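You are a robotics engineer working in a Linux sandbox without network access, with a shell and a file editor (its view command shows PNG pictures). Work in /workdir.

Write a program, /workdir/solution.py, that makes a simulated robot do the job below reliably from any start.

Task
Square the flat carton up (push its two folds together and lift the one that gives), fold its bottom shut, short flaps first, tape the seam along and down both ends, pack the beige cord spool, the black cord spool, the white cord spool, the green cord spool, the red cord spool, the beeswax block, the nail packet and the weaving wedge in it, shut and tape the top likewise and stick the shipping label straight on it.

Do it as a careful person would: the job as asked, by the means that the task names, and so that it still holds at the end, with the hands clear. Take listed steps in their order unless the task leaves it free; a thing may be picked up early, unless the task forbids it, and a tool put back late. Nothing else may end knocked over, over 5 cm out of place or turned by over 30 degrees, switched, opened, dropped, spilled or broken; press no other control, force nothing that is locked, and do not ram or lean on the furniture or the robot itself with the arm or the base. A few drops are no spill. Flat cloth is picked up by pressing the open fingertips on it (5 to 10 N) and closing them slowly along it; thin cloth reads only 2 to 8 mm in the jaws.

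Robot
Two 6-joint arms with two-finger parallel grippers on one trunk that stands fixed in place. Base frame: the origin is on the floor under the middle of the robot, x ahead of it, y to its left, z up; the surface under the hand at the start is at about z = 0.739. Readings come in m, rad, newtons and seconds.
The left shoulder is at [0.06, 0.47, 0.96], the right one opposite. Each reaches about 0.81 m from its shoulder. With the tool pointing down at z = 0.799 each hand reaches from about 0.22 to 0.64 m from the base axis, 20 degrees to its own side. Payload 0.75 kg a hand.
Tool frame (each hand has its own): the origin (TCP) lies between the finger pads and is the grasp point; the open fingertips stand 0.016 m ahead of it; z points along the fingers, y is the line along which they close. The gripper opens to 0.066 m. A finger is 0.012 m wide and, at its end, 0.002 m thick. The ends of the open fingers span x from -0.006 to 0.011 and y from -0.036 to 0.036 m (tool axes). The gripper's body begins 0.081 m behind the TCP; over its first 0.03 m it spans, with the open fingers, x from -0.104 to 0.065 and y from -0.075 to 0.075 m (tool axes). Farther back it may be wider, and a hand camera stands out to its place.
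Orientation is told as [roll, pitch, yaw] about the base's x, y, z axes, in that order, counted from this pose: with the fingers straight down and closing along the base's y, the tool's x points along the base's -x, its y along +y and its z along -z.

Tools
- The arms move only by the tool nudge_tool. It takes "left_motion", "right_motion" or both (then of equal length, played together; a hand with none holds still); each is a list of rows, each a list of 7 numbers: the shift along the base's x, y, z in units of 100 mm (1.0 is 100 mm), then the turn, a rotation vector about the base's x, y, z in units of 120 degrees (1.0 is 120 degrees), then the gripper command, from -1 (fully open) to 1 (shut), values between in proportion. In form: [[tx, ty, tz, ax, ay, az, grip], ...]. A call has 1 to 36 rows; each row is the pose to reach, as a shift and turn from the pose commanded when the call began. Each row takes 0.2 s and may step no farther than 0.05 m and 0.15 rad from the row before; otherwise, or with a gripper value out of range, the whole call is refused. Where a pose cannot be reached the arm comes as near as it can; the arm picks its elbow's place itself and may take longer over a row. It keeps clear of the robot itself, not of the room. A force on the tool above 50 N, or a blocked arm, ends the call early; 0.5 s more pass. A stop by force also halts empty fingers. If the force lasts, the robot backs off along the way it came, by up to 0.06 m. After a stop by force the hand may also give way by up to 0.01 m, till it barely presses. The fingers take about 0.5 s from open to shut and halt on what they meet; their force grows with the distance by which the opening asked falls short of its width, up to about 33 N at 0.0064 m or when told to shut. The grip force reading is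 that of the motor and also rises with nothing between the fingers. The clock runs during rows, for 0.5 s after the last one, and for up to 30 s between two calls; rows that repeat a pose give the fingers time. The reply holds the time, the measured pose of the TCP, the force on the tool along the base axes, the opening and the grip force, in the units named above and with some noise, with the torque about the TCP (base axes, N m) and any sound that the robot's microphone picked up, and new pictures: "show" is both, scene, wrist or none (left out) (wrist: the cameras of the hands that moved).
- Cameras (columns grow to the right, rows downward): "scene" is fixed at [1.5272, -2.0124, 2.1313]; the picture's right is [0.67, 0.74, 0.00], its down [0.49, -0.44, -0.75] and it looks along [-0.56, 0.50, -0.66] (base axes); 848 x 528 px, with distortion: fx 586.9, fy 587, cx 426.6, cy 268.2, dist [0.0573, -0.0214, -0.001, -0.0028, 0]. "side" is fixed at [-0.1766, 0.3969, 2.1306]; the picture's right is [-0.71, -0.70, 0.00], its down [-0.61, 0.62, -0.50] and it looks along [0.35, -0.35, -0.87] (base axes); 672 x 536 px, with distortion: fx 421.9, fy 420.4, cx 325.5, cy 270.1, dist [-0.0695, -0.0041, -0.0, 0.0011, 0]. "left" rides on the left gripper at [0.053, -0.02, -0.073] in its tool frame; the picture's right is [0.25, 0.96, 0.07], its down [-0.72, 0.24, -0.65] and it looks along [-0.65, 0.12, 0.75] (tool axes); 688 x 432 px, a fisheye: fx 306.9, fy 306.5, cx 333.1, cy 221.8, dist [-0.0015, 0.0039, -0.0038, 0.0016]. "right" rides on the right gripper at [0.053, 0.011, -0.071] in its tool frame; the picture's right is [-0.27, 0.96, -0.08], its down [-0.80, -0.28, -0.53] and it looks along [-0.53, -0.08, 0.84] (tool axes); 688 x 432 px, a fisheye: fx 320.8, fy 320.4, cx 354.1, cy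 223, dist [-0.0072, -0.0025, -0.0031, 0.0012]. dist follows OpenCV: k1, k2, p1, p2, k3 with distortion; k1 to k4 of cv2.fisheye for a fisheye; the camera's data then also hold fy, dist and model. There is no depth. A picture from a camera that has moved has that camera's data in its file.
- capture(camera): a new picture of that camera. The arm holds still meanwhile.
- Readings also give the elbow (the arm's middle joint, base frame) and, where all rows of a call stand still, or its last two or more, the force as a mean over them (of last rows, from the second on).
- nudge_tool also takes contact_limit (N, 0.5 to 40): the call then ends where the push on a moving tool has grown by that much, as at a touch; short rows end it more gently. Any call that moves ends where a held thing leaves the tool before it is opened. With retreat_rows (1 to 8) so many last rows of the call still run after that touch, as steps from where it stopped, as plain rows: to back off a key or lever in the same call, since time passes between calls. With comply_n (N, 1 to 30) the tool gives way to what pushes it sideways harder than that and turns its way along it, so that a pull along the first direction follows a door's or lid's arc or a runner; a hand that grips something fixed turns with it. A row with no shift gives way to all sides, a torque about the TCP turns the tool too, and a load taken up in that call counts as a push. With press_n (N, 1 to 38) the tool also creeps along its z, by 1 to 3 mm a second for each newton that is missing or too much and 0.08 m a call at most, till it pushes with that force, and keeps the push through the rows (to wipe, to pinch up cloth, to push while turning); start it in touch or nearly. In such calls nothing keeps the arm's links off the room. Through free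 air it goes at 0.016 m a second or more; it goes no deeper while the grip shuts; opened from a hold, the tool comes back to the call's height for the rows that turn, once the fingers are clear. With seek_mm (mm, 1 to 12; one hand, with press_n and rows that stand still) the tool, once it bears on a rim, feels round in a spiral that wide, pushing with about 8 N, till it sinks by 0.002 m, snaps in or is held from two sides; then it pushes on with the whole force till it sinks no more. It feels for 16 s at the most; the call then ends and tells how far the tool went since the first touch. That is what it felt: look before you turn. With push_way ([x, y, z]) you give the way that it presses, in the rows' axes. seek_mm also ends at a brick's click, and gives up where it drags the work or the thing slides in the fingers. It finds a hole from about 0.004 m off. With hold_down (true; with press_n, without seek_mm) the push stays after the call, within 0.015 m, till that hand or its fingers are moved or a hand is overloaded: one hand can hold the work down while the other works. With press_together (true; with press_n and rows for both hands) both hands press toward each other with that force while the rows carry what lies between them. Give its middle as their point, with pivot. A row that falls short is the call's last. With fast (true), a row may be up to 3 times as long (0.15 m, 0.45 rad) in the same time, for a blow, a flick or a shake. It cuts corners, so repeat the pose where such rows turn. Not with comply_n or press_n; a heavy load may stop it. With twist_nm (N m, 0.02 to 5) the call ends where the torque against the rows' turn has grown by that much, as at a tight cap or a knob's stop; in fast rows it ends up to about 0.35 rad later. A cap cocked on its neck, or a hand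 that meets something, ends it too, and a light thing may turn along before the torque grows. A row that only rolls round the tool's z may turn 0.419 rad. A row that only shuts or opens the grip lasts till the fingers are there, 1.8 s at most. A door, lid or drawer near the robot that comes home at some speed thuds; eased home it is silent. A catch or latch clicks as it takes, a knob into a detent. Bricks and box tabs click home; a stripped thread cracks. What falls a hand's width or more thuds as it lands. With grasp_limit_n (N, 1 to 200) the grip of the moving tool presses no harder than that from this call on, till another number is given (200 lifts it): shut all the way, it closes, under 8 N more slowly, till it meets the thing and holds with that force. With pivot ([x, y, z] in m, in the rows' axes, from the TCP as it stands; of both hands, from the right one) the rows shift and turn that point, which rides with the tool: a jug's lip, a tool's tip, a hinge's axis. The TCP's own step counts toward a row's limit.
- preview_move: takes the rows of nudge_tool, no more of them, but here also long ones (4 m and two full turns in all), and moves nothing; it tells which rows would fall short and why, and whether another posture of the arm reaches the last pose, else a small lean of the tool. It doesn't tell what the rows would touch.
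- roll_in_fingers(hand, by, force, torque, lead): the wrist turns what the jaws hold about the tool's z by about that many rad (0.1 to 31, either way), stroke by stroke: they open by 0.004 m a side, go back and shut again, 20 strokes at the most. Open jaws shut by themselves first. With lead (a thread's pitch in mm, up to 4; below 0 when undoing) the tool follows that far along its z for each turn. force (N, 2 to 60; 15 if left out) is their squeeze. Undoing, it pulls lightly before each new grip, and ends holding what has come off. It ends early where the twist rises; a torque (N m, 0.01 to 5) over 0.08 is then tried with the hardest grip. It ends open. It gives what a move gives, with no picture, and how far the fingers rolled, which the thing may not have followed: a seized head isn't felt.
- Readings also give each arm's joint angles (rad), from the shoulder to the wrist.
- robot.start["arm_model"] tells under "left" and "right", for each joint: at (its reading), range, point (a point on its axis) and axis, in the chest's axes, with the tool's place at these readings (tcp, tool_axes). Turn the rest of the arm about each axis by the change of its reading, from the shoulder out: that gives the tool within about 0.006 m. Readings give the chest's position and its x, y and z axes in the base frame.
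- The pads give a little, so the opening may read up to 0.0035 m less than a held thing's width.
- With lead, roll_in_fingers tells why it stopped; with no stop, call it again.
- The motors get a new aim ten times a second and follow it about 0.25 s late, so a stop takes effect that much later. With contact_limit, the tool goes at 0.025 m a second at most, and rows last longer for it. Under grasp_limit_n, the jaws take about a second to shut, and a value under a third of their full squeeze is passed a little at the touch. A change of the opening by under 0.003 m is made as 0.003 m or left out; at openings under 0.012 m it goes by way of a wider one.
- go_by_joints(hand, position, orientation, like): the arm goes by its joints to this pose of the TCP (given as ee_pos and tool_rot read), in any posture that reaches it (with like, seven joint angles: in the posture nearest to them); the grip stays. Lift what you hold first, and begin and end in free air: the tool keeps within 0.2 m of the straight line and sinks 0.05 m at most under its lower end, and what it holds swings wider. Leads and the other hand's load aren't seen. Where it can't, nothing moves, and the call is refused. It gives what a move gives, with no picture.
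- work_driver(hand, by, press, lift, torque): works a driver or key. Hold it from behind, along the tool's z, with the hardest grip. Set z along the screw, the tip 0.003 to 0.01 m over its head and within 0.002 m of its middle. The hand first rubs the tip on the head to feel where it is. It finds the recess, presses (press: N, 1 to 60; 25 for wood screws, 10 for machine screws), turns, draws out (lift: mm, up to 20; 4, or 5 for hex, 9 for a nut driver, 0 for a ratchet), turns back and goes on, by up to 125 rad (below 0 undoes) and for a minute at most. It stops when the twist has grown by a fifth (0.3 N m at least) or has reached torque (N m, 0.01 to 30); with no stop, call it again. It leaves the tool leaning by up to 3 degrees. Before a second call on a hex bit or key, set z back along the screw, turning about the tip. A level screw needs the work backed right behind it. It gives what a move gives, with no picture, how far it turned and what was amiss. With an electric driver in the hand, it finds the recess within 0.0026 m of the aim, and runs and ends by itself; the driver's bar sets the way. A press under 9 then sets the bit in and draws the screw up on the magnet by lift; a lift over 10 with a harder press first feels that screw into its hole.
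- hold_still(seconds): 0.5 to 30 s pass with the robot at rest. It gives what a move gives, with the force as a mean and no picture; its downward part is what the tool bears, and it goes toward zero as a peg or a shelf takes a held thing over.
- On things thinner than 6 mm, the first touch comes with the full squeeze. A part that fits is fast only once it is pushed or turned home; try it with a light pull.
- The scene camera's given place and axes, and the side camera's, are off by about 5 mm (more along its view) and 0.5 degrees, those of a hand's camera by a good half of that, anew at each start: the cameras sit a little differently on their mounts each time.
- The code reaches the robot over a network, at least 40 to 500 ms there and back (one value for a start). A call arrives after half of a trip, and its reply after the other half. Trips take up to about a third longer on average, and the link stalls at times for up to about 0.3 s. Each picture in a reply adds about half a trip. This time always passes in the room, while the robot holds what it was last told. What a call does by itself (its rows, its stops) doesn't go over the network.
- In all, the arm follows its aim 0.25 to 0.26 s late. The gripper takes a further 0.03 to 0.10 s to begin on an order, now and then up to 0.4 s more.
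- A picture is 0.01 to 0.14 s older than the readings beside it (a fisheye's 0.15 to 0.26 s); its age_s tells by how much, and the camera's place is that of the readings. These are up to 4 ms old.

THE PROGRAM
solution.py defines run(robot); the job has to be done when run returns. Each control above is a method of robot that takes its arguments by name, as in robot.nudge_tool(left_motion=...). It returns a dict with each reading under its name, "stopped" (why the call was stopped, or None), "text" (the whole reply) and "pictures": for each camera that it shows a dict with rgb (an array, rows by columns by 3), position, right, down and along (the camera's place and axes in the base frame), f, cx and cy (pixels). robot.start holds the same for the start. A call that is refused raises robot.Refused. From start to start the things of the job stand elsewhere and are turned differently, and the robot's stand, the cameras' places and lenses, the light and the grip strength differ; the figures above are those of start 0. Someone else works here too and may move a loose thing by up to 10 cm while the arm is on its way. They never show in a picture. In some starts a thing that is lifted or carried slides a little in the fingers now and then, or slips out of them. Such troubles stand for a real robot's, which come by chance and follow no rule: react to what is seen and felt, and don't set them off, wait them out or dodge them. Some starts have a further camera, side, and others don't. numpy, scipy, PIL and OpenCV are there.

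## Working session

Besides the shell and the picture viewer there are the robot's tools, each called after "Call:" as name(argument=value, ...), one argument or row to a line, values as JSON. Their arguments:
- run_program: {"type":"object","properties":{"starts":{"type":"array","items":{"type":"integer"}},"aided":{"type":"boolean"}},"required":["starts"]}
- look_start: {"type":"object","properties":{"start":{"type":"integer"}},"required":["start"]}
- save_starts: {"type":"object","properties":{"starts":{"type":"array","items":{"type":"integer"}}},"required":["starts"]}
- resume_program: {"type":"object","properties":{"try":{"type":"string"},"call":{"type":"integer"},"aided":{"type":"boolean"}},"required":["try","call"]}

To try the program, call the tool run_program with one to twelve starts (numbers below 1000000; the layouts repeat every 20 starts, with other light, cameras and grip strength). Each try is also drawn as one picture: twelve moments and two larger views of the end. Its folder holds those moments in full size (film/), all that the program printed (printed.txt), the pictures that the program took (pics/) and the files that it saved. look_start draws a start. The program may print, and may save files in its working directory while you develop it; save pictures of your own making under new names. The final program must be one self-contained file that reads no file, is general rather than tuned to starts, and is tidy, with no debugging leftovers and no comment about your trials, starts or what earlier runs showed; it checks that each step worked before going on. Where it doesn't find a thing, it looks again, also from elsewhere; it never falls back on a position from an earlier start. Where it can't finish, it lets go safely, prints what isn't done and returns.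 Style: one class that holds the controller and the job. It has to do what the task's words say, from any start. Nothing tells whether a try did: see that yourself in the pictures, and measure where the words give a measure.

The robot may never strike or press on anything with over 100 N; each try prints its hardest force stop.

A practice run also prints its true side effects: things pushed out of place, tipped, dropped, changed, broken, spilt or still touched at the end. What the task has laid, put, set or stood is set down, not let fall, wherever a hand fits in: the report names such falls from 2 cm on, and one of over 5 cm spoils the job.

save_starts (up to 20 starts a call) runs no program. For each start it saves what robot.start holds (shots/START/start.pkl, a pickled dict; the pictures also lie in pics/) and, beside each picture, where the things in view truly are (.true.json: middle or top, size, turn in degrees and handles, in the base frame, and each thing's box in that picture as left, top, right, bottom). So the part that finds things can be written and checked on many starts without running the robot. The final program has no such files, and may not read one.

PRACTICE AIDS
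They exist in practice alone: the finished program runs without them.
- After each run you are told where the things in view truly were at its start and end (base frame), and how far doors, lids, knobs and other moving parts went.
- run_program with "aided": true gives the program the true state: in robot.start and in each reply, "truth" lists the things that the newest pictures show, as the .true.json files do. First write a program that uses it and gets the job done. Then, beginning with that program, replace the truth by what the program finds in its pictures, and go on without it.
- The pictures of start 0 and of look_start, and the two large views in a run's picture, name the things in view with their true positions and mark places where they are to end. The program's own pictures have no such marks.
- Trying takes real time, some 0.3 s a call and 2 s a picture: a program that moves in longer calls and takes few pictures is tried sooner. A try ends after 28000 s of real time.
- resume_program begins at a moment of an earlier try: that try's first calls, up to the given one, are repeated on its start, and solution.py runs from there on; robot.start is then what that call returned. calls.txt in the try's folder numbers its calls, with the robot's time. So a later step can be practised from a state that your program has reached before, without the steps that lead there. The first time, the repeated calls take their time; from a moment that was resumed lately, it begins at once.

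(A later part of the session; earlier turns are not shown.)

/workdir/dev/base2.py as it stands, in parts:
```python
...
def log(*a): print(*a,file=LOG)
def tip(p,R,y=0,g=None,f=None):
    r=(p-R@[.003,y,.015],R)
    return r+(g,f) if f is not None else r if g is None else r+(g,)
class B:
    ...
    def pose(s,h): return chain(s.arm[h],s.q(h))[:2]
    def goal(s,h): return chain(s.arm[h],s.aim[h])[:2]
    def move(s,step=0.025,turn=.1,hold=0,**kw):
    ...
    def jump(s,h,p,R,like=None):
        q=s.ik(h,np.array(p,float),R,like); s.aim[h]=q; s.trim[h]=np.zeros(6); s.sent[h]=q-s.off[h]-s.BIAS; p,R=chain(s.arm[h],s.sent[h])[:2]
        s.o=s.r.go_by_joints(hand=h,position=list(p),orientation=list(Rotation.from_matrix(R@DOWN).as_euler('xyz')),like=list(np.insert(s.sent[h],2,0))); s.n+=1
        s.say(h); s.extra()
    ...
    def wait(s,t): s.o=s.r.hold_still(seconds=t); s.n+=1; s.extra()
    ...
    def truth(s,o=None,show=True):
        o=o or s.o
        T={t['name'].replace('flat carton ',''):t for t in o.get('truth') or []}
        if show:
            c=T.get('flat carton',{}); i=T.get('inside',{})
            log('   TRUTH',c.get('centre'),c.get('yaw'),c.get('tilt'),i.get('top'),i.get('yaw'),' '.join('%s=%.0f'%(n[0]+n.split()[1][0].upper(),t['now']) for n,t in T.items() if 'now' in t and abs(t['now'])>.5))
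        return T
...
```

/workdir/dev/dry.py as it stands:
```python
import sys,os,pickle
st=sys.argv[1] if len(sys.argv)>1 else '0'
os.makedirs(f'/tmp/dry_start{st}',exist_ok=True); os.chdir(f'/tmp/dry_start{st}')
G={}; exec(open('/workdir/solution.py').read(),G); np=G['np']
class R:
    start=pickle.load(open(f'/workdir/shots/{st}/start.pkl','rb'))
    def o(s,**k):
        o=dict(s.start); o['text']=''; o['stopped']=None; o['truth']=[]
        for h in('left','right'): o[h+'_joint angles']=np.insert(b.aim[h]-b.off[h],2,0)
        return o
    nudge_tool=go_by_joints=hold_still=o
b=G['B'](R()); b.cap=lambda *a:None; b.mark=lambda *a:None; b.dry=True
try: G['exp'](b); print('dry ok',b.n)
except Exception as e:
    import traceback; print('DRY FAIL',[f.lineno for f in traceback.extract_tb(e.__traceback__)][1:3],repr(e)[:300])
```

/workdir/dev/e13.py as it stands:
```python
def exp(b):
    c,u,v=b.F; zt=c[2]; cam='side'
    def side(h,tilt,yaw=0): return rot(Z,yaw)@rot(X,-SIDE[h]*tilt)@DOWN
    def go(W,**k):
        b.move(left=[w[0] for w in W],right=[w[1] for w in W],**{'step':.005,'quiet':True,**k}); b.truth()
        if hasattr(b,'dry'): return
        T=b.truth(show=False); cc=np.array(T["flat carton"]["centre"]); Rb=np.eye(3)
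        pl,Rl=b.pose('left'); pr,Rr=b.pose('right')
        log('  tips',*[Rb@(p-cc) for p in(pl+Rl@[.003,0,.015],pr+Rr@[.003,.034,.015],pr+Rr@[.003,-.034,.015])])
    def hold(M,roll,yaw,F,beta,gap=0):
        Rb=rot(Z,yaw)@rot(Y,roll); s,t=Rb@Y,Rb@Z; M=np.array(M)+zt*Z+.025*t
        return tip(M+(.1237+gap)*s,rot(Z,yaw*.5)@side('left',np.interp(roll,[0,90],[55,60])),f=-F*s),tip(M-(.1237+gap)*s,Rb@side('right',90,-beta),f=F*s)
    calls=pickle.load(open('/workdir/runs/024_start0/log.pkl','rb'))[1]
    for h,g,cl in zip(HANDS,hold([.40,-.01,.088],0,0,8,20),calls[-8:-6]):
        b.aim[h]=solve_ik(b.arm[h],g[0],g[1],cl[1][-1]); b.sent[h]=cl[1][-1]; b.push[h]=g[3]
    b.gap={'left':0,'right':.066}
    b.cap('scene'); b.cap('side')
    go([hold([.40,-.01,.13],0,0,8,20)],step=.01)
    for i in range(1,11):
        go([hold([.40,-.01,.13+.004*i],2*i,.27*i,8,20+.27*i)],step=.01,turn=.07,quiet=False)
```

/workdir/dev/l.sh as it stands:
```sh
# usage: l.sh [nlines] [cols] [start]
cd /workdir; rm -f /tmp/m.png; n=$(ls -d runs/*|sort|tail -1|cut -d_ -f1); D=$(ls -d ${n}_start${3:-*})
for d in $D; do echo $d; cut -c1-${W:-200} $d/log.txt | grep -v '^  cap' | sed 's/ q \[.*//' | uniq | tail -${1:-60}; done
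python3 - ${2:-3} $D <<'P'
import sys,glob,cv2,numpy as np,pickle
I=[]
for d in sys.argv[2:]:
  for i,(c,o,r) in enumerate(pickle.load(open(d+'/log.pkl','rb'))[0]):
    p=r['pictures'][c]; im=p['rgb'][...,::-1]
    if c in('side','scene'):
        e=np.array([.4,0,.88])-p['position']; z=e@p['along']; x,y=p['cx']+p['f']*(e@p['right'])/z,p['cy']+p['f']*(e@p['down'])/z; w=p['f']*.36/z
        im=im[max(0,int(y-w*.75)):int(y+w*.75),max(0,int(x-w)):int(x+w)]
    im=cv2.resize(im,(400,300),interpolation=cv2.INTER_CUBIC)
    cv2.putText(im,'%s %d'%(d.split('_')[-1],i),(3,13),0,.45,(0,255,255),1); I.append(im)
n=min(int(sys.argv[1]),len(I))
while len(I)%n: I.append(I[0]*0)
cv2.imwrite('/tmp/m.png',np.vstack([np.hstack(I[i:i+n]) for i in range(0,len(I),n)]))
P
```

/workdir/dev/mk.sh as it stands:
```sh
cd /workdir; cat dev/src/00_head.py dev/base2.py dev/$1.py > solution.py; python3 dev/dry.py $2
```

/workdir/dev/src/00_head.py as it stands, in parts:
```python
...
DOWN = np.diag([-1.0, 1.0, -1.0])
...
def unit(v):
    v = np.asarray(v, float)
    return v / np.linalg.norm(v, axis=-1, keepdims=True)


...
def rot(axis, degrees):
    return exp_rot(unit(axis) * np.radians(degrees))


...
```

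```bash
cd /workdir && sh dev/l.sh 50 6 | head -46
```

```text
runs/027_start0
   TRUTH [0.403, -0.007, 0.741] -90.0 0 None None rW=90 lW=90
   TRUTH [0.4, -0.007, 0.782] -91.0 0 None None rW=90 lW=90
  tips [0.003 0.125 0.109] [-0.    -0.126  0.144] [-0.    -0.127  0.076]
#4 l t60 [0.406 0.13  0.904] e [ 3  4 -2] [ 0.3 -0.  -0. ] F [ 2  8 -5] gap0
#4 r t60 [ 0.399 -0.149  0.896] e [-1 -1 -2] [-0.4  0.2  0.2] F [ 1 -8 -6] gap66
   TRUTH [0.396, -0.008, 0.787] -90.0 2 [0.355, -0.008, 0.875] -90.0 rW=90 lW=90
  tips [0.007 0.125 0.109] [ 0.006 -0.126  0.143] [ 0.003 -0.127  0.075]
#5 l t61 [0.406 0.129 0.908] e [ 2  3 -2] [0.3 0.2 0. ] F [ 0  9 -5] gap0
#5 r t61 [ 0.401 -0.15   0.901] e [ 1 -1 -1] [-0.5  0.3 -0.3] F [ 1 -8 -6] gap66
   TRUTH [0.394, -0.008, 0.791] -90.0 4 [0.356, -0.009, 0.881] -90.0 rW=91 lW=91
  tips [0.009 0.125 0.109] [ 0.012 -0.126  0.144] [ 0.007 -0.127  0.076]
#6 l t62 [0.406 0.129 0.911] e [ 2  3 -4] [ 0.4  0.2 -0.1] F [ 0  9 -5] gap0
#6 r t62 [ 0.401 -0.149  0.904] e [-1  0 -3] [-0.7  0.3  0.1] F [ -1 -10  -6] gap66
   TRUTH [0.39, -0.009, 0.792] -90.0 6 [0.356, -0.008, 0.884] -90.0 rW=90 lW=90
  tips [0.013 0.126 0.11 ] [ 0.017 -0.125  0.145] [ 0.01  -0.126  0.077]
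#7 l t64 [0.403 0.125 0.918] e [-1 -1 -1] [ 0.1  0.2 -0.4] F [ 0  5 -4] gap0
#7 r t64 [ 0.402 -0.145  0.912] e [-1  4  1] [ 0.1 -0.2  0.7] F [-1 -7 -4] gap66
   TRUTH [0.402, 0.004, 0.771] -88.0 15 None None rW=71 lW=71
  tips [-0.002  0.109  0.138] [ 0.007 -0.134  0.174] [-0.002 -0.134  0.106]
#8 l t65 [0.4   0.122 0.92 ] e [-4 -5 -2] [ 0.1  0.4 -0.7] F [0 2 1] gap0
#8 r t65 [ 0.4   -0.142  0.916] e [-5  7  2] [-0.2 -0.   1.2] F [-1 -4 -4] gap66
   TRUTH [0.404, 0.023, 0.773] -89.0 16 None None rW=63 lW=63 bW=117
  tips [-0.007  0.086  0.139] [ 0.004 -0.15   0.176] [-0.008 -0.15   0.109]
#9 l t66 [0.396 0.117 0.928] e [ -9 -10   2] [-0.5  0.1 -1.5] F [ 0  1 -3] gap0
#9 r t66 [ 0.398 -0.138  0.919] e [-8 10  1] [-0.3 -0.3  2. ] F [-1 -2 -6] gap66
   TRUTH [0.404, 0.023, 0.765] -89.0 12 None None rW=71 lW=71 bW=109
  tips [-0.011  0.081  0.155] [ 0.003 -0.145  0.187] [-0.011 -0.147  0.12 ]
#10 l t67 [0.395 0.115 0.932] e [-10 -11   2] [-0.5  0.1 -1.7] F [ 0  0 -4] gap0
#10 r t67 [ 0.398 -0.136  0.923] e [-10  13   1] [ 0.  -0.7  2.4] F [-1 -1 -5] gap66
   TRUTH [0.409, 0.083, 0.741] -89.0 0 [0.364, 0.081, 0.828] -89.0 bW=103 rW=77 lW=77
  tips [-0.017  0.02   0.183] [-0.002 -0.203  0.214] [-0.018 -0.204  0.148]
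#11 l t68 [0.395 0.115 0.935] e [-10 -12   2] [-0.5  0.3 -1.8] F [ 0  0 -4] gap0
#11 r t68 [ 0.398 -0.135  0.927] e [-12  14   1] [ 0.  -0.7  2.9] F [-1  0 -5] gap66
   TRUTH [0.409, 0.083, 0.741] -89.0 0 [0.364, 0.081, 0.828] -89.0 bW=103 rW=77 lW=77
  tips [-0.017  0.019  0.186] [-0.001 -0.202  0.218] [-0.019 -0.204  0.153]
#12 l t69 [0.394 0.115 0.94 ] e [-11 -12   3] [-0.4  0.1 -1.8] F [ 2 -1 -4] gap0
#12 r t69 [ 0.399 -0.135  0.932] e [-12  13   2] [ 0.  -0.3  2.4] F [-1  0 -6] gap66
   TRUTH [0.409, 0.083, 0.741] -89.0 0 [0.364, 0.081, 0.828] -89.0 bW=103 rW=77 lW=77
  tips [-0.018  0.019  0.19 ] [ 0.002 -0.202  0.222] [-0.018 -0.204  0.158]
#13 l t70 [0.394 0.114 0.942] e [-11 -12   1] [-0.4  0.2 -1.9] F [ 0 -2 -5] gap0
#13 r t70 [ 0.4   -0.135  0.934] e [-12  14   0] [-0.5 -0.2  2.4] F [ 0  0 -5] gap66
   TRUTH [0.409, 0.083, 0.741] -89.0 0 [0.364, 0.081, 0.828] -89.0 bW=103 rW=77 lW=77
  tips [-0.018  0.019  0.193] [ 0.004 -0.201  0.224] [-0.019 -0.204  0.16 ]
```

```bash
cd /workdir && python3 - <<'P'
s=open('dev/e13.py').read()
a=s.index("    go([hold([.40,-.01,.13]")
s=s[:a]+'''    go([hold([.40,-.01,.12],0,0,8,20)],step=.01)
    b.wait(10); b.truth()
    for r in(5,10,5,0,-5,-10,0): go([hold([.40,-.01,.12],r,0,8,20)],step=.01)
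    for i in range(1,11):
        go([hold([.40,-.01,.12+.008*i],0,0,8,20)],step=.01,turn=.07)
'''
open('dev/e13.py','w').write(s)
P
sh dev/mk.sh e13
```

```text
dry ok 19
```

Call:
resume_program(
  try="024_start0",
  call=18,
  aided=true,
)

```text
start 0: the program ran to its end; ended at 89 s after 21 calls; force stops 0; side effects: none; picture: runs/028_start0/film.png
truly, at the start (base frame, m): flat carton middle [0.435, 0.1, 0.741], turned -93.0 degrees; beige cord spool middle [0.423, 0.411, 0.761], turned -72.0 degrees; flat carton inside top [0.39, 0.102, 0.828], turned -93.0 degrees; black cord spool middle [0.318, 0.325, 0.761], turned -52.0 degrees; white cord spool middle [0.34, 0.416, 0.761], turned 34.0 degrees; green cord spool middle [0.618, 0.433, 0.761], turned 58.0 degrees; red cord spool middle [0.554, 0.403, 0.761], turned 98.0 degrees; beeswax block middle [0.501, 0.32, 0.751], turned -81.0 degrees; nail packet middle [0.411, 0.338, 0.755], turned -13.0 degrees; weaving wedge middle [0.619, 0.325, 0.749], turned -83.0 degrees; shipping label middle [0.565, -0.292, 0.814], turned -93.0 degrees; flat carton back bottom flap middle [0.332, -0.065, 0.751], turned to 0.0 degrees (shut 90.0, open 0.0); flat carton front bottom flap middle [0.341, 0.105, 0.741], turned to 0.0 degrees (shut 90.0, open 0.0); flat carton left bottom flap middle [0.347, 0.14, 0.748], turned to 0.0 degrees (shut 90.0, open 0.0); flat carton back wall middle [0.426, -0.07, 0.751], turned to 178.0 degrees (shut 90.0, open 0.0); flat carton left wall middle [0.436, 0.135, 0.748], turned to 2.0 degrees (shut 90.0, open 0.0)
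truly, at the end (base frame, m): flat carton middle [0.394, 0.04, 0.741], turned -92.0 degrees; beige cord spool middle [0.423, 0.411, 0.761], turned -72.0 degrees; black cord spool middle [0.318, 0.325, 0.761], turned -52.0 degrees; white cord spool middle [0.34, 0.416, 0.761], turned 34.0 degrees; green cord spool middle [0.618, 0.433, 0.761], turned 58.0 degrees; red cord spool middle [0.554, 0.403, 0.761], turned 98.0 degrees; beeswax block middle [0.501, 0.32, 0.751], turned -81.0 degrees; nail packet middle [0.411, 0.338, 0.755], turned -13.0 degrees; weaving wedge middle [0.619, 0.325, 0.749], turned -83.0 degrees; shipping label middle [0.565, -0.292, 0.814], turned -93.0 degrees; flat carton back wall middle [0.392, 0.004, 0.911], turned to 102.3 degrees (shut 90.0, open 0.0); flat carton right wall middle [0.388, -0.1, 0.825], turned to 77.7 degrees (shut 90.0, open 0.0); flat carton left wall middle [0.398, 0.144, 0.826], turned to 77.7 degrees (shut 90.0, open 0.0); flat carton back bottom flap middle [0.298, 0.008, 0.911], turned to 0.1 degrees (shut 90.0, open 0.0); flat carton back top flap middle [0.486, 0.001, 0.911], turned to 0.1 degrees (shut 90.0, open 0.0); flat carton right bottom flap middle [0.298, -0.096, 0.825], turned to -0.0 degrees (shut 90.0, open 0.0)
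truly, parts that move: flat carton back bottom flap turns from 90 (shut) to 0 (open) degrees: 0 at the start, 0 to 0.1 on the way, 0.1 at the end; flat carton front bottom flap turns from 90 (shut) to 0 (open) degrees: 0 at the start, 0 to 0 on the way, 0 at the end; flat carton left bottom flap turns from 90 (shut) to 0 (open) degrees: 0 at the start, 0 to 0 on the way, -0 at the end; flat carton back wall turns from 90 (shut) to 0 (open) degrees: 178 at the start, 102.3 to 178 on the way, 102.3 at the end; flat carton left wall turns from 90 (shut) to 0 (open) degrees: 2 at the start, 2 to 90.8 on the way, 77.7 at the end; flat carton right wall turns from 90 (shut) to 0 (open) degrees: 90.1 at the start, 66.8 to 90.8 on the way, 77.7 at the end; flat carton left top flap turns from 90 (shut) to 0 (open) degrees: 0 at the start, 0 to 0 on the way, 0 at the end; flat carton right bottom flap turns from 90 (shut) to 0 (open) degrees: 0 at the start, 0 to 0 on the way, -0 at the end
```

```bash
cd /workdir && sh dev/l.sh 50 6 | head -46
```

```text
runs/028_start0
   TRUTH [0.403, -0.007, 0.741] -90.0 0 None None rW=90 lW=90
   TRUTH [0.399, -0.007, 0.772] -91.0 0 None None rW=90 lW=90
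  tips [0.004 0.124 0.109] [ 0.001 -0.127  0.145] [ 0.001 -0.127  0.077]
   TRUTH [0.399, -0.008, 0.772] -91.0 1 None None rW=90 lW=90
   TRUTH [0.392, -0.008, 0.773] -90.0 5 None None rW=90 lW=90
  tips [0.013 0.126 0.109] [ 0.012 -0.126  0.144] [ 0.006 -0.126  0.076]
   TRUTH [0.386, -0.008, 0.774] -90.0 10 None None rW=91 lW=91
  tips [0.021 0.125 0.109] [ 0.026 -0.126  0.141] [ 0.014 -0.127  0.074]
   TRUTH [0.398, -0.007, 0.759] -90.0 8 None None rW=82 lW=82
  tips [0.005 0.123 0.121] [ 0.008 -0.126  0.16 ] [ 0.002 -0.126  0.092]
   TRUTH [0.401, -0.006, 0.758] -90.0 8 None None rW=81 lW=81
  tips [0.002 0.121 0.124] [ 0.001 -0.128  0.161] [ 0.    -0.127  0.093]
   TRUTH [0.399, -0.007, 0.758] -91.0 8 None None rW=81 lW=81
  tips [0.001 0.122 0.124] [-0.001 -0.127  0.161] [ 0.004 -0.127  0.093]
   TRUTH [0.396, -0.007, 0.758] -92.0 8 None None rW=81 lW=81
  tips [0.001 0.122 0.125] [-0.004 -0.127  0.16 ] [ 0.006 -0.127  0.093]
   TRUTH [0.399, -0.008, 0.759] -90.0 8 None None rW=81 lW=81
  tips [0.001 0.123 0.125] [ 0.003 -0.126  0.16 ] [ 0.003 -0.126  0.092]
   TRUTH [0.399, -0.007, 0.762] -90.0 10 None None rW=79 lW=79
  tips [0.001 0.12  0.13 ] [ 0.002 -0.127  0.164] [ 0.002 -0.127  0.096]
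   TRUTH [0.399, -0.006, 0.766] -90.0 12 None None rW=76 lW=76
  tips [0.    0.118 0.135] [ 0.001 -0.128  0.169] [ 0.001 -0.127  0.101]
   TRUTH [0.398, 0.014, 0.77] -91.0 14 None None rW=67 lW=67
  tips [-0.001  0.095  0.139] [-0.001 -0.144  0.172] [-0.001 -0.144  0.104]
   TRUTH [0.393, 0.023, 0.766] -92.0 12 None None rW=69 lW=69 bW=111
  tips [-0.001  0.081  0.153] [-0.003 -0.146  0.184] [-0.003 -0.147  0.116]
   TRUTH [0.394, 0.04, 0.741] -92.0 0 None None rW=76 lW=76 bW=104
  tips [-0.003  0.063  0.186] [-0.005 -0.163  0.217] [-0.005 -0.163  0.149]
   TRUTH [0.394, 0.04, 0.741] -92.0 0 None None rW=77 bW=103 lW=77
  tips [-0.003  0.062  0.194] [-0.005 -0.162  0.223] [-0.005 -0.163  0.155]
   TRUTH [0.394, 0.04, 0.741] -92.0 0 None None bW=102 rW=78 lW=78
  tips [-0.003  0.062  0.2  ] [-0.006 -0.162  0.232] [-0.006 -0.162  0.164]
   TRUTH [0.394, 0.04, 0.741] -92.0 0 None None bW=102 rW=78 lW=78
  tips [-0.005  0.062  0.21 ] [-0.006 -0.162  0.24 ] [-0.006 -0.162  0.172]
   TRUTH [0.394, 0.04, 0.741] -92.0 0 None None bW=102 rW=78 lW=78
  tips [-0.005  0.062  0.217] [-0.006 -0.162  0.249] [-0.006 -0.162  0.181]
   TRUTH [0.394, 0.04, 0.741] -92.0 0 None None bW=102 rW=78 lW=78
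  tips [-0.005  0.062  0.224] [-0.007 -0.161  0.255] [-0.007 -0.162  0.187]
```

```bash
cd /workdir
cat > dev/e14.py <<'E'
def exp(b):
    c,u,v=b.F; zt=c[2]
    P=np.array([.42,-.09,zt+.0132]); d=unit(np.cross(Z,P-[.06,-.47,P[2]])); Q=np.array([.44,.14,zt+.010])
    RL=rot(X,-30)@DOWN
    b.jump('left',*tip(Q+.05*Z,RL)); b.jump('right',*tip(P+.05*Z,DOWN))
    b.move(left=[tip(Q,RL,g=0),tip(Q,RL,f=-22*Z)],step=.01)
    for name,R,g in[('perp',DOWN,0),('outer35',rot(X,35)@DOWN,0),('outer10',rot(X,10)@DOWN,0),('camside35',rot(X,35)@rot(Z,90)@DOWN,0),('camside10',rot(X,10)@rot(Z,90)@DOWN,0),('open camside20',rot(X,20)@rot(Z,90)@DOWN,.066),('dumside25',rot(X,25)@rot(Z,-90)@DOWN,0)]:
        if 'dum' in name: b.move(right=tip(P+.02*Z,DOWN),quiet=True)
        b.move(right=[tip(P+.02*Z,R,g=g,f=0*Z)],quiet=True,hold=2)
        b.move(right=[tip(P,R),tip(P,R,f=-12*Z)],step=.005,quiet=True)
        out=[]
        for k in(1,-1):
            b.move(right=tip(P+k*.045*d,R),step=.008,quiet=True); out+=[(b.goal('right')[0]-b.pose('right')[0])@d*1000*k,np.array(b.o['right_wrist_force'])@d*-k,b.o['right_wrist_force'][2]]
        log(name,np.round(out,1)); b.truth()
        b.move(right=[tip(P-.02*d,R),tip(P-.02*d,R,f=0*Z),tip(P+.02*Z,R)],quiet=True)
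E
sh dev/mk.sh e14
```

```text
dry ok 39
```

Call:
resume_program(
  try="024_start0",
  call=2,
  aided=true,
)

```text
start 0: the program ran to its end; ended at 110 s after 39 calls; force stops 0; side effects: mo carton left is still touched; picture: runs/029_start0/film.png
truly, at the start (base frame, m): flat carton middle [0.435, 0.1, 0.741], turned -93.0 degrees; beige cord spool middle [0.423, 0.411, 0.761], turned -72.0 degrees; flat carton inside top [0.39, 0.102, 0.828], turned -93.0 degrees; black cord spool middle [0.318, 0.325, 0.761], turned -52.0 degrees; white cord spool middle [0.34, 0.416, 0.761], turned 34.0 degrees; green cord spool middle [0.618, 0.433, 0.761], turned 58.0 degrees; red cord spool middle [0.554, 0.403, 0.761], turned 98.0 degrees; beeswax block middle [0.501, 0.32, 0.751], turned -81.0 degrees; nail packet middle [0.411, 0.338, 0.755], turned -13.0 degrees; weaving wedge middle [0.619, 0.325, 0.749], turned -83.0 degrees; shipping label middle [0.565, -0.292, 0.814], turned -93.0 degrees; flat carton back bottom flap middle [0.332, -0.065, 0.751], turned to 0.0 degrees (shut 90.0, open 0.0); flat carton front bottom flap middle [0.341, 0.105, 0.741], turned to 0.0 degrees (shut 90.0, open 0.0); flat carton left bottom flap middle [0.347, 0.14, 0.748], turned to 0.0 degrees (shut 90.0, open 0.0); flat carton back wall middle [0.426, -0.07, 0.751], turned to 178.0 degrees (shut 90.0, open 0.0); flat carton left wall middle [0.436, 0.135, 0.748], turned to 2.0 degrees (shut 90.0, open 0.0)
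truly, at the end (base frame, m): flat carton middle [0.447, 0.095, 0.741], turned -80.0 degrees; beige cord spool middle [0.423, 0.411, 0.761], turned -72.0 degrees; flat carton inside top [0.403, 0.087, 0.828], turned -80.0 degrees; black cord spool middle [0.318, 0.325, 0.761], turned -52.0 degrees; white cord spool middle [0.34, 0.416, 0.761], turned 34.0 degrees; green cord spool middle [0.618, 0.433, 0.761], turned 58.0 degrees; red cord spool middle [0.554, 0.403, 0.761], turned 98.0 degrees; beeswax block middle [0.501, 0.32, 0.751], turned -81.0 degrees; nail packet middle [0.411, 0.338, 0.755], turned -13.0 degrees; weaving wedge middle [0.619, 0.325, 0.749], turned -83.0 degrees; shipping label middle [0.565, -0.292, 0.814], turned -93.0 degrees; flat carton left wall middle [0.44, 0.13, 0.748], turned to 2.0 degrees (shut 90.0, open 0.0); flat carton back bottom flap middle [0.385, -0.089, 0.75], turned to 0.4 degrees (shut 90.0, open 0.0); flat carton back wall middle [0.477, -0.072, 0.751], turned to 178.0 degrees (shut 90.0, open 0.0); flat carton left top flap middle [0.529, 0.146, 0.748], turned to 0.0 degrees (shut 90.0, open 0.0); flat carton left bottom flap middle [0.352, 0.114, 0.748], turned to 0.0 degrees (shut 90.0, open 0.0)
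truly, parts that move: flat carton back bottom flap turns from 90 (shut) to 0 (open) degrees: 0 at the start, 0 to 0.5 on the way, 0.4 at the end; flat carton front bottom flap turns from 90 (shut) to 0 (open) degrees: 0 at the start, 0 to 0 on the way, 0 at the end; flat carton left bottom flap turns from 90 (shut) to 0 (open) degrees: 0 at the start, 0 to 0 on the way, 0 at the end; flat carton back wall turns from 90 (shut) to 0 (open) degrees: 178 at the start, 178 to 178 on the way, 178 at the end; flat carton left wall turns from 90 (shut) to 0 (open) degrees: 2 at the start, 2 to 2 on the way, 2 at the end; flat carton left top flap turns from 90 (shut) to 0 (open) degrees: 0 at the start, 0 to 0 on the way, 0 at the end; flat carton front top flap turns from 90 (shut) to 0 (open) degrees: 0 at the start, 0 to 0 on the way, 0 at the end; flat carton back top flap turns from 90 (shut) to 0 (open) degrees: 0 at the start, 0 to 0 on the way, 0 at the end
```

```bash
cd /workdir && sh dev/l.sh 50 6 2>&1| head -30
```

```text
runs/029_start0
#1 l t6 [0.44  0.147 0.816] e [-3 -1  4] [ 0.2 -0.1 -0.8] F [-5  2  2] gap66
#2 r t8 [ 0.422 -0.089  0.82 ] e [-1  1  3] [0.5 0.3 0.2] F [-5 -6  2] gap66
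#3 l t12 [0.444 0.146 0.764] e [ 1 -1  2] [-0.2 -0.1 -0. ] F [-4  3 30] gap0
perp [45.3 11.  22.9 38.4  8.6 16. ]
   TRUTH [0.438, 0.098, 0.741] -92.0 0 [0.394, 0.099, 0.828] -92.0 lW=2 bW=178
outer35 [36.9  9.1  9.7 42.3 10.3 14.5]
   TRUTH [0.438, 0.092, 0.741] -87.0 0 [0.393, 0.09, 0.828] -87.0 lW=2 bW=178
outer10 [40.8  8.5 18.  41.7  9.8 16.2]
   TRUTH [0.439, 0.093, 0.741] -86.0 0 [0.395, 0.091, 0.828] -86.0 lW=2 bW=178
camside35 [40.   9.7 10.9 42.2 10.2 16.5]
   TRUTH [0.44, 0.093, 0.741] -85.0 0 [0.396, 0.089, 0.828] -85.0 lW=2 bW=178
camside10 [40.2  9.7 20.6 42.   9.  17. ]
   TRUTH [0.442, 0.093, 0.741] -83.0 0 [0.398, 0.088, 0.828] -83.0 lW=2 bW=178
open camside20 [41.6 10.4 18.4 39.1  9.8 17. ]
   TRUTH [0.446, 0.097, 0.741] -82.0 0 [0.402, 0.091, 0.828] -82.0 lW=2 bW=178
dumside25 [43.1 10.8 13.4 37.8 10.1 16.6]
   TRUTH [0.447, 0.096, 0.741] -80.0 0 [0.403, 0.088, 0.828] -80.0 lW=2 bW=178
Traceback (most recent call last):
  File "<stdin>", line 12, in <module>
ZeroDivisionError: integer modulo by zero
```

```bash
cd /workdir && python3 - <<'P'
s=open('dev/e13.py').read()
a=s.index("    go([hold([.40,-.01,.12]")
s=s[:a]+'''    def skew(dz,F):
        l,r=hold([.40,-.01,.088],0,0,F,20); return (l[0]+dz*Z,)+l[1:],r
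    for dz in(.02,.04,.06,0): go([skew(dz,8)])
    log('14N')
    go([hold([.40,-.01,.088],0,0,14,20)],step=.01)
    for z,r in((.12,0),(.15,10),(.17,20),(.185,35),(.185,50),(.18,70),(.16,90),(.18,70),(.185,35)): go([hold([.40,-.01,z],r,0,14,20)],step=.01,quiet=False)
'''
open('dev/e13.py','w').write(s)
P
sh dev/mk.sh e13
```

```text
dry ok 14
```

Call:
resume_program(
  try="024_start0",
  call=18,
  aided=true,
)

```text
start 0: the program ran to its end; ended at 84 s after 16 calls; force stops 0; side effects: mo carton back is still touched; mo carton back bottom is still touched; mo carton right bottom is still touched; mo carton front bottom is still touched; picture: runs/030_start0/film.png
truly, at the start (base frame, m): flat carton middle [0.435, 0.1, 0.741], turned -93.0 degrees; beige cord spool middle [0.423, 0.411, 0.761], turned -72.0 degrees; flat carton inside top [0.39, 0.102, 0.828], turned -93.0 degrees; black cord spool middle [0.318, 0.325, 0.761], turned -52.0 degrees; white cord spool middle [0.34, 0.416, 0.761], turned 34.0 degrees; green cord spool middle [0.618, 0.433, 0.761], turned 58.0 degrees; red cord spool middle [0.554, 0.403, 0.761], turned 98.0 degrees; beeswax block middle [0.501, 0.32, 0.751], turned -81.0 degrees; nail packet middle [0.411, 0.338, 0.755], turned -13.0 degrees; weaving wedge middle [0.619, 0.325, 0.749], turned -83.0 degrees; shipping label middle [0.565, -0.292, 0.814], turned -93.0 degrees; flat carton back bottom flap middle [0.332, -0.065, 0.751], turned to 0.0 degrees (shut 90.0, open 0.0); flat carton front bottom flap middle [0.341, 0.105, 0.741], turned to 0.0 degrees (shut 90.0, open 0.0); flat carton left bottom flap middle [0.347, 0.14, 0.748], turned to 0.0 degrees (shut 90.0, open 0.0); flat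 carton back wall middle [0.426, -0.07, 0.751], turned to 178.0 degrees (shut 90.0, open 0.0); flat carton left wall middle [0.436, 0.135, 0.748], turned to 2.0 degrees (shut 90.0, open 0.0)
truly, at the end (base frame, m): flat carton inside top [0.477, 0.021, 0.956], turned -147.0 degrees; black cord spool middle [0.318, 0.325, 0.761], turned -52.0 degrees; green cord spool middle [0.618, 0.433, 0.761], turned 58.0 degrees; red cord spool middle [0.554, 0.403, 0.761], turned 98.0 degrees; beeswax block middle [0.501, 0.32, 0.751], turned -81.0 degrees; weaving wedge middle [0.619, 0.325, 0.749], turned -83.0 degrees; shipping label middle [0.565, -0.292, 0.814], turned -93.0 degrees; flat carton front bottom flap middle [0.421, 0.101, 0.975], turned to 0.2 degrees (shut 90.0, open 0.0); flat carton right wall middle [0.389, -0.053, 0.893], turned to 89.5 degrees (shut 90.0, open 0.0); flat carton right bottom flap middle [0.355, -0.042, 0.974], turned to -11.7 degrees (shut 90.0, open 0.0); flat carton right top flap middle [0.417, -0.068, 0.809], turned to -0.0 degrees (shut 90.0, open 0.0); flat carton back wall middle [0.53, -0.06, 0.94], turned to 90.5 degrees (shut 90.0, open 0.0); flat carton back bottom flap middle [0.502, -0.044, 1.028], turned to -1.4 degrees (shut 90.0, open 0.0); flat carton left bottom flap middle [0.563, 0.093, 1.019], turned to 0.0 degrees (shut 90.0, open 0.0); flat carton left wall middle [0.591, 0.078, 0.935], turned to 89.5 degrees (shut 90.0, open 0.0); flat carton back top flap middle [0.559, -0.075, 0.852], turned to 0.6 degrees (shut 90.0, open 0.0)
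truly, parts that move: flat carton back bottom flap turns from 90 (shut) to 0 (open) degrees: 0 at the start, -1.4 to 0 on the way, -1.4 at the end; flat carton front bottom flap turns from 90 (shut) to 0 (open) degrees: 0 at the start, 0 to 0.2 on the way, 0.2 at the end; flat carton left bottom flap turns from 90 (shut) to 0 (open) degrees: 0 at the start, 0 to 0 on the way, 0 at the end; flat carton back wall turns from 90 (shut) to 0 (open) degrees: 178 at the start, 90.5 to 178 on the way, 90.5 at the end; flat carton left wall turns from 90 (shut) to 0 (open) degrees: 2 at the start, 2 to 129 on the way, 89.5 at the end; flat carton right wall turns from 90 (shut) to 0 (open) degrees: 90.1 at the start, 89.3 to 129 on the way, 89.5 at the end; flat carton left top flap turns from 90 (shut) to 0 (open) degrees: 0 at the start, 0 to 0 on the way, 0 at the end; flat carton right bottom flap turns from 90 (shut) to 0 (open) degrees: 0 at the start, -11.7 to 0 on the way, -11.7 at the end
```

```bash
cd /workdir && sh dev/l.sh 50 6 | head -46
```

```text
runs/030_start0
   TRUTH [0.403, -0.007, 0.741] -90.0 0 None None rW=90 lW=90
   TRUTH [0.402, -0.007, 0.749] -90.0 4 None None rW=94 lW=94
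  tips [0.002 0.125 0.121] [ 0.001 -0.127  0.135] [ 0.001 -0.127  0.067]
   TRUTH [0.395, -0.008, 0.787] -91.0 23 None None lW=113 rW=113
  tips [0.    0.115 0.107] [-0.002 -0.117  0.096] [-0.001 -0.118  0.028]
   TRUTH [0.394, -0.008, 0.79] -91.0 24 None None lW=115 rW=115
  tips [-0.001  0.114  0.124] [-0.002 -0.116  0.093] [-0.002 -0.117  0.025]
   TRUTH [0.393, -0.009, 0.789] -91.0 24 None None rW=115 lW=115
  tips [0.001 0.115 0.065] [-0.001 -0.115  0.094] [-0.001 -0.115  0.026]
14N
   TRUTH [0.384, -0.018, 0.791] -92.0 25 None None rW=129 lW=129
  tips [0.002 0.116 0.062] [-0.003 -0.098  0.092] [-0.003 -0.098  0.024]
#8 l t69 [0.386 0.106 0.896] e [-17 -20   4] [-0.9  0.2 -2.7] F [ 0  0 -5] gap0
#8 r t69 [ 0.379 -0.129  0.884] e [-19  20   0] [-0.2 -0.3  4.1] F [ 2  0 -8] gap66
   TRUTH [0.382, -0.019, 0.805] -95.0 29 [0.34, -0.058, 0.884] -95.0 lW=128 rW=128
  tips [-0.     0.113  0.083] [-0.002 -0.095  0.113] [-0.002 -0.095  0.045]
#9 l t71 [0.39  0.105 0.926] e [-18 -21   4] [-0.8  0.  -2.8] F [ 0  2 -5] gap0
#9 r t71 [ 0.382 -0.13   0.914] e [-20  19   0] [-0.3 -0.5  4.1] F [ 2  0 -6] gap66
   TRUTH [0.374, -0.021, 0.821] -100.0 31 [0.341, -0.06, 0.904] -100.0 lW=128 rW=128
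  tips [0.012 0.114 0.097] [ 0.015 -0.093  0.126] [ 0.004 -0.094  0.059]
#10 l t72 [0.393 0.106 0.943] e [-18 -21   2] [-0.6  0.1 -2.9] F [ 1  0 -4] gap0
#10 r t72 [ 0.388 -0.129  0.934] e [-18  20   1] [-0.2 -0.7  4.1] F [ 0 -1 -6] gap66
   TRUTH [0.366, -0.021, 0.842] -108.0 35 [0.35, -0.059, 0.931] -108.0 lW=128 rW=128
  tips [0.024 0.114 0.093] [ 0.035 -0.092  0.123] [ 0.012 -0.094  0.059]
#11 l t74 [0.399 0.104 0.955] e [-18 -22   2] [-0.5  0.4 -3. ] F [0 1 1] gap0
#11 r t74 [ 0.393 -0.128  0.947] e [-20  21   1] [-0.  -0.5  3.8] F [ 0 -2 -5] gap66
   TRUTH [0.349, -0.023, 0.864] -117.0 45 [0.358, -0.061, 0.953] -117.0 lW=129 rW=129
  tips [0.046 0.115 0.083] [ 0.064 -0.089  0.11 ] [ 0.026 -0.091  0.054]
#12 l t76 [0.402 0.103 0.953] e [-20 -24   4] [-1.   0.3 -3.1] F [-5  2  1] gap0
#12 r t76 [ 0.398 -0.126  0.945] e [-20  22   3] [ 0.2 -0.4  3.8] F [-4 -2  0] gap66
   TRUTH [0.364, 0.052, 0.876] -140.0 90 [0.42, -0.014, 0.92] -140.0 rW=111 lW=111
  tips [0.034 0.038 0.069] [ 0.06  -0.162  0.089] [ 0.009 -0.165  0.045]
#13 l t77 [0.405 0.1   0.941] e [-21 -26   6] [-1.2  0.  -3.4] F [-2  1  2] gap0
#13 r t77 [ 0.402 -0.124  0.934] e [-21  24   4] [ 0.6 -0.6  4. ] F [-4 -1  2] gap66
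   TRUTH [0.425, 0.096, 0.876] -146.0 90 [0.474, 0.024, 0.92] -146.0 rW=94 fT=1
  tips [-0.024 -0.009  0.057] [ 0.008 -0.203  0.068] [-0.055 -0.207  0.044]
#14 l t79 [0.406 0.101 0.91 ] e [-22 -26   3] [-0.6  0.2 -3.2] F [ 1 -1  2] gap0
#14 r t79 [ 0.41  -0.12   0.929] e [-15  29  28] [ 3.4 -6.   4.9] F [-7 -4 18] gap66
   TRUTH [0.431, 0.101, 0.876] -145.0 90 [0.482, 0.03, 0.92] -145.0 rW=93 fT=1
  tips [-0.028 -0.013  0.026] [ 0.011 -0.203  0.055] [-0.056 -0.208  0.048]
#15 l t81 [0.406 0.102 0.938] e [-21 -25   3] [-1.   0.1 -3.2] F [ 0  0 -3] gap0
#15 r t81 [ 0.402 -0.126  0.931] e [-20  23   1] [0.3 0.4 3.4] F [ 6  2 -4] gap66
   TRUTH [0.43, 0.097, 0.875] -143.0 87 [0.481, 0.029, 0.924] -143.0 rB=-2 rW=89 fT=1
  tips [-0.028 -0.008  0.056] [ 0.004 -0.206  0.065] [-0.06  -0.21   0.042]
#16 l t83 [0.397 0.102 0.955] e [-20 -24   2] [-0.6  0.4 -3.1] F [ 6 -4 -2] gap0
```

```bash
cd /workdir && python3 - <<'P'
s=open('dev/e13.py').read()
a=s.index("    def skew(")
s=s[:a]+'''    P=np.array([.40,.1137,zt+.125])
    for name,R,g in[('55',side('left',55),0),('70',side('left',70),0),('88',side('left',88),0),('88 gap4',side('left',88),.004),('roll 60',side('left',60)@rot(Z,-90),0),('roll 60 open',side('left',60)@rot(Z,-90),.04)]:
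        if name!='55': b.move(left=[tip(P+.004*Y,R,g=g,f=0*Y)],right=(*b.goal('right'),None,0*Y),quiet=True)
        else: b.move(left=[tip(P+.004*Y-.012*Z,R,f=0*Y),tip(P+.004*Y,R)],right=(*b.goal('right'),None,0*Y),quiet=True)
        b.move(left=[tip(P,R,f=-10*Y)],right=(*b.goal('right'),None,10*Y),quiet=True,hold=1); log(name); b.truth()
        b.move(left=[tip(P-.03*Z,R)],step=.005); b.truth()
        p=b.pose('left')[0]; b.move(left=[(p,R),(p+.004*Y,R,None,0*Y)],right=[b.goal('right'),(*b.goal('right'),None,0*Y)],quiet=True)
'''
open('dev/e13.py','w').write(s)
P
sh dev/mk.sh e13
```

```text
dry ok 24
```

Call:
resume_program(
  try="024_start0",
  call=18,
  aided=true,
)

```text
start 0: the program ran to its end; ended at 105 s after 26 calls; force stops 0; side effects: none; picture: runs/031_start0/film.png
truly, at the start (base frame, m): flat carton middle [0.435, 0.1, 0.741], turned -93.0 degrees; beige cord spool middle [0.423, 0.411, 0.761], turned -72.0 degrees; flat carton inside top [0.39, 0.102, 0.828], turned -93.0 degrees; black cord spool middle [0.318, 0.325, 0.761], turned -52.0 degrees; white cord spool middle [0.34, 0.416, 0.761], turned 34.0 degrees; green cord spool middle [0.618, 0.433, 0.761], turned 58.0 degrees; red cord spool middle [0.554, 0.403, 0.761], turned 98.0 degrees; beeswax block middle [0.501, 0.32, 0.751], turned -81.0 degrees; nail packet middle [0.411, 0.338, 0.755], turned -13.0 degrees; weaving wedge middle [0.619, 0.325, 0.749], turned -83.0 degrees; shipping label middle [0.565, -0.292, 0.814], turned -93.0 degrees; flat carton back bottom flap middle [0.332, -0.065, 0.751], turned to 0.0 degrees (shut 90.0, open 0.0); flat carton front bottom flap middle [0.341, 0.105, 0.741], turned to 0.0 degrees (shut 90.0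, open 0.0); flat carton left bottom flap middle [0.347, 0.14, 0.748], turned to 0.0 degrees (shut 90.0, open 0.0); flat carton back wall middle [0.426, -0.07, 0.751], turned to 178.0 degrees (shut 90.0, open 0.0); flat carton left wall middle [0.436, 0.135, 0.748], turned to 2.0 degrees (shut 90.0, open 0.0)
truly, at the end (base frame, m): flat carton middle [0.403, -0.006, 0.741], turned -91.0 degrees; beige cord spool middle [0.423, 0.411, 0.761], turned -72.0 degrees; black cord spool middle [0.318, 0.325, 0.761], turned -52.0 degrees; green cord spool middle [0.618, 0.433, 0.761], turned 58.0 degrees; red cord spool middle [0.554, 0.403, 0.761], turned 98.0 degrees; beeswax block middle [0.501, 0.32, 0.751], turned -81.0 degrees; nail packet middle [0.411, 0.338, 0.755], turned -13.0 degrees; weaving wedge middle [0.619, 0.325, 0.749], turned -83.0 degrees; shipping label middle [0.565, -0.292, 0.814], turned -93.0 degrees; flat carton left wall middle [0.404, 0.116, 0.828], turned to 90.0 degrees (shut 90.0, open 0.0); flat carton right wall middle [0.401, -0.128, 0.828], turned to 90.0 degrees (shut 90.0, open 0.0); flat carton left top flap middle [0.494, 0.115, 0.828], turned to -0.0 degrees (shut 90.0, open 0.0); flat carton right bottom flap middle [0.311, -0.127, 0.828], turned to 0.0 degrees (shut 90.0, open 0.0); flat carton left bottom flap middle [0.314, 0.117, 0.828], turned to -0.0 degrees (shut 90.0, open 0.0); flat carton right top flap middle [0.491, -0.129, 0.828], turned to 0.0 degrees (shut 90.0, open 0.0); flat carton back wall middle [0.403, -0.006, 0.915], turned to 90.0 degrees (shut 90.0, open 0.0)
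truly, parts that move: flat carton back bottom flap turns from 90 (shut) to 0 (open) degrees: 0 at the start, 0 to 0 on the way, 0 at the end; flat carton front bottom flap turns from 90 (shut) to 0 (open) degrees: 0 at the start, 0 to 0 on the way, 0 at the end; flat carton left bottom flap turns from 90 (shut) to 0 (open) degrees: 0 at the start, 0 to 0 on the way, -0 at the end; flat carton back wall turns from 90 (shut) to 0 (open) degrees: 178 at the start, 90 to 178 on the way, 90 at the end; flat carton left wall turns from 90 (shut) to 0 (open) degrees: 2 at the start, 2 to 90.2 on the way, 90 at the end; flat carton right wall turns from 90 (shut) to 0 (open) degrees: 90.1 at the start, 89.5 to 90.2 on the way, 90 at the end; flat carton left top flap turns from 90 (shut) to 0 (open) degrees: 0 at the start, 0 to 0 on the way, -0 at the end; flat carton right bottom flap turns from 90 (shut) to 0 (open) degrees: 0 at the start, 0 to 0 on the way, 0 at the end
```

```bash
cd /workdir && sh dev/l.sh 50 6 | head -46
```

```text
runs/031_start0
   TRUTH [0.403, -0.007, 0.741] -90.0 0 None None rW=90 lW=90
55
   TRUTH [0.403, -0.006, 0.741] -91.0 0 None None rW=90 lW=90
#5 l t62 [0.408 0.129 0.844] e [5 3 2] [-0.  -0.4  0.6] F [ 0 12  4] gap0
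   TRUTH [0.404, -0.008, 0.741] -91.0 0 None None lW=90 rW=90
70
   TRUTH [0.403, -0.006, 0.741] -91.0 0 None None rW=90 lW=90
#9 l t70 [0.407 0.132 0.84 ] e [4 4 1] [ 0.1 -0.5  0.7] F [-4 12  2] gap0
   TRUTH [0.403, -0.007, 0.741] -91.0 0 None None lW=90 rW=90
88
   TRUTH [0.405, -0.007, 0.741] -92.0 0 None None rW=90 lW=90
#13 l t78 [0.412 0.131 0.845] e [ 9  3 11] [-1.6 -0.3  1.1] F [-2 13 10] gap0
   TRUTH [0.407, -0.008, 0.741] -93.0 0 None None lW=90 rW=90
88 gap4
   TRUTH [0.407, -0.007, 0.741] -93.0 0 None None rW=90 lW=90
#17 l t85 [0.413 0.131 0.845] e [10  2 10] [-1.4 -0.5  0.9] F [-3 14 12] gap5
   TRUTH [0.409, -0.009, 0.741] -93.0 0 None None lW=90 rW=90
roll 60
   TRUTH [0.407, -0.007, 0.741] -93.0 0 None None rW=90 lW=90
#21 l t96 [0.408 0.134 0.839] e [8 6 1] [ 0.3 -0.3  1.4] F [-4 13  2] gap0
   TRUTH [0.407, -0.008, 0.741] -93.0 0 None None lW=90 rW=90
roll 60 open
   TRUTH [0.401, -0.007, 0.741] -90.0 0 None None rW=90 lW=90
#25 l t103 [0.406 0.134 0.84 ] e [6 5 1] [ 0.3 -0.5  0.6] F [-4 14  3] gap40
   TRUTH [0.401, -0.008, 0.741] -90.0 0 None None lW=90 rW=90
```

```bash
cd /workdir && python3 - <<'P'
s=open('dev/e13.py').read()
a=s.index("    P=np.array([.40,.1137")
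s=s[:a]+'''    P=np.array([.40,.1137,zt+.135]); Q=P-.2474*Y
    b.move(left=[tip(P+.004*Y-.022*Z,side('left',55),f=0*Y)],right=tip(Q-.004*Y-.022*Z,side('right',90,-20),f=0*Y),quiet=True)
    for tl,be,F in[(80,20,10),(85,10,10),(88,0,10),(76,35,10),(55,20,18)]:
        R=side('left',tl); S=side('right',90,-be)
        b.move(left=tip(P+.004*Y,R),right=tip(Q-.004*Y,S,g=.05),quiet=True)
        b.move(left=tip(P,R,f=-F*Y),right=tip(Q,S,f=F*Y),quiet=True,hold=1); log(tl,be,F)
        b.move(left=tip(P-.025*Z,R),right=tip(Q-.025*Z,S),step=.005)
        p=b.pose('left')[0]; q=b.pose('right')[0]; b.move(left=[(p,R),(p+.004*Y,R,None,0*Y)],right=[(q,S),(q-.004*Y,S,None,0*Y)],quiet=True)
    b.truth()
    T=np.array([.40,.09,zt+.1774])
    b.move(left=[tip(P+.02*Y+.07*Z,side('left',45))],quiet=True)
    for tl in(35,5):
        R=side('left',tl); log('top',tl)
        b.move(left=[tip(T+.02*Z,R),tip(T,R),tip(T,R,f=-10*Z)],quiet=True); b.truth()
        b.move(left=tip(T+.03*X,R),step=.005); b.truth()
        b.move(left=[tip(T,R),tip(T,R,f=0*Z),tip(T+.02*Z,R)],quiet=True)
'''
open('dev/e13.py','w').write(s)
P
sh dev/mk.sh e13
```

```text
dry ok 28
```

Call:
resume_program(
  try="024_start0",
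  call=18,
  aided=true,
)

```text
start 0: the program ran to its end; ended at 112 s after 30 calls; force stops 0; side effects: none; picture: runs/032_start0/film.png
truly, at the start (base frame, m): flat carton middle [0.435, 0.1, 0.741], turned -93.0 degrees; beige cord spool middle [0.423, 0.411, 0.761], turned -72.0 degrees; flat carton inside top [0.39, 0.102, 0.828], turned -93.0 degrees; black cord spool middle [0.318, 0.325, 0.761], turned -52.0 degrees; white cord spool middle [0.34, 0.416, 0.761], turned 34.0 degrees; green cord spool middle [0.618, 0.433, 0.761], turned 58.0 degrees; red cord spool middle [0.554, 0.403, 0.761], turned 98.0 degrees; beeswax block middle [0.501, 0.32, 0.751], turned -81.0 degrees; nail packet middle [0.411, 0.338, 0.755], turned -13.0 degrees; weaving wedge middle [0.619, 0.325, 0.749], turned -83.0 degrees; shipping label middle [0.565, -0.292, 0.814], turned -93.0 degrees; flat carton back bottom flap middle [0.332, -0.065, 0.751], turned to 0.0 degrees (shut 90.0, open 0.0); flat carton front bottom flap middle [0.341, 0.105, 0.741], turned to 0.0 degrees (shut 90.0, open 0.0); flat carton left bottom flap middle [0.347, 0.14, 0.748], turned to 0.0 degrees (shut 90.0, open 0.0); flat carton back wall middle [0.426, -0.07, 0.751], turned to 178.0 degrees (shut 90.0, open 0.0); flat carton left wall middle [0.436, 0.135, 0.748], turned to 2.0 degrees (shut 90.0, open 0.0)
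truly, at the end (base frame, m): flat carton middle [0.447, 0.09, 0.741], turned -90.0 degrees; beige cord spool middle [0.423, 0.411, 0.761], turned -72.0 degrees; flat carton inside top [0.402, 0.09, 0.828], turned -90.0 degrees; black cord spool middle [0.318, 0.325, 0.761], turned -52.0 degrees; white cord spool middle [0.34, 0.416, 0.761], turned 34.0 degrees; green cord spool middle [0.618, 0.433, 0.761], turned 58.0 degrees; red cord spool middle [0.554, 0.403, 0.761], turned 98.0 degrees; beeswax block middle [0.501, 0.32, 0.751], turned -81.0 degrees; nail packet middle [0.411, 0.338, 0.755], turned -13.0 degrees; weaving wedge middle [0.619, 0.325, 0.749], turned -83.0 degrees; shipping label middle [0.565, -0.292, 0.814], turned -93.0 degrees; flat carton right wall middle [0.446, -0.076, 0.815], turned to 58.8 degrees (shut 90.0, open 0.0); flat carton right bottom flap middle [0.356, -0.076, 0.814], turned to 0.0 degrees (shut 90.0, open 0.0); flat carton back wall middle [0.446, 0.002, 0.89], turned to 121.2 degrees (shut 90.0, open 0.0); flat carton back bottom flap middle [0.353, 0.002, 0.89], turned to 0.0 degrees (shut 90.0, open 0.0); flat carton left wall middle [0.447, 0.167, 0.816], turned to 58.8 degrees (shut 90.0, open 0.0)
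truly, parts that move: flat carton back bottom flap turns from 90 (shut) to 0 (open) degrees: 0 at the start, 0 to 0 on the way, 0 at the end; flat carton front bottom flap turns from 90 (shut) to 0 (open) degrees: 0 at the start, 0 to 0 on the way, 0 at the end; flat carton left bottom flap turns from 90 (shut) to 0 (open) degrees: 0 at the start, 0 to 0 on the way, 0 at the end; flat carton back wall turns from 90 (shut) to 0 (open) degrees: 178 at the start, 90.1 to 178 on the way, 121.2 at the end; flat carton left wall turns from 90 (shut) to 0 (open) degrees: 2 at the start, 2 to 90.5 on the way, 58.8 at the end; flat carton right wall turns from 90 (shut) to 0 (open) degrees: 90.1 at the start, 58.8 to 90.5 on the way, 58.8 at the end; flat carton left top flap turns from 90 (shut) to 0 (open) degrees: 0 at the start, 0 to 0 on the way, 0 at the end; flat carton right bottom flap turns from 90 (shut) to 0 (open) degrees: 0 at the start, 0 to 0 on the way, 0 at the end
```

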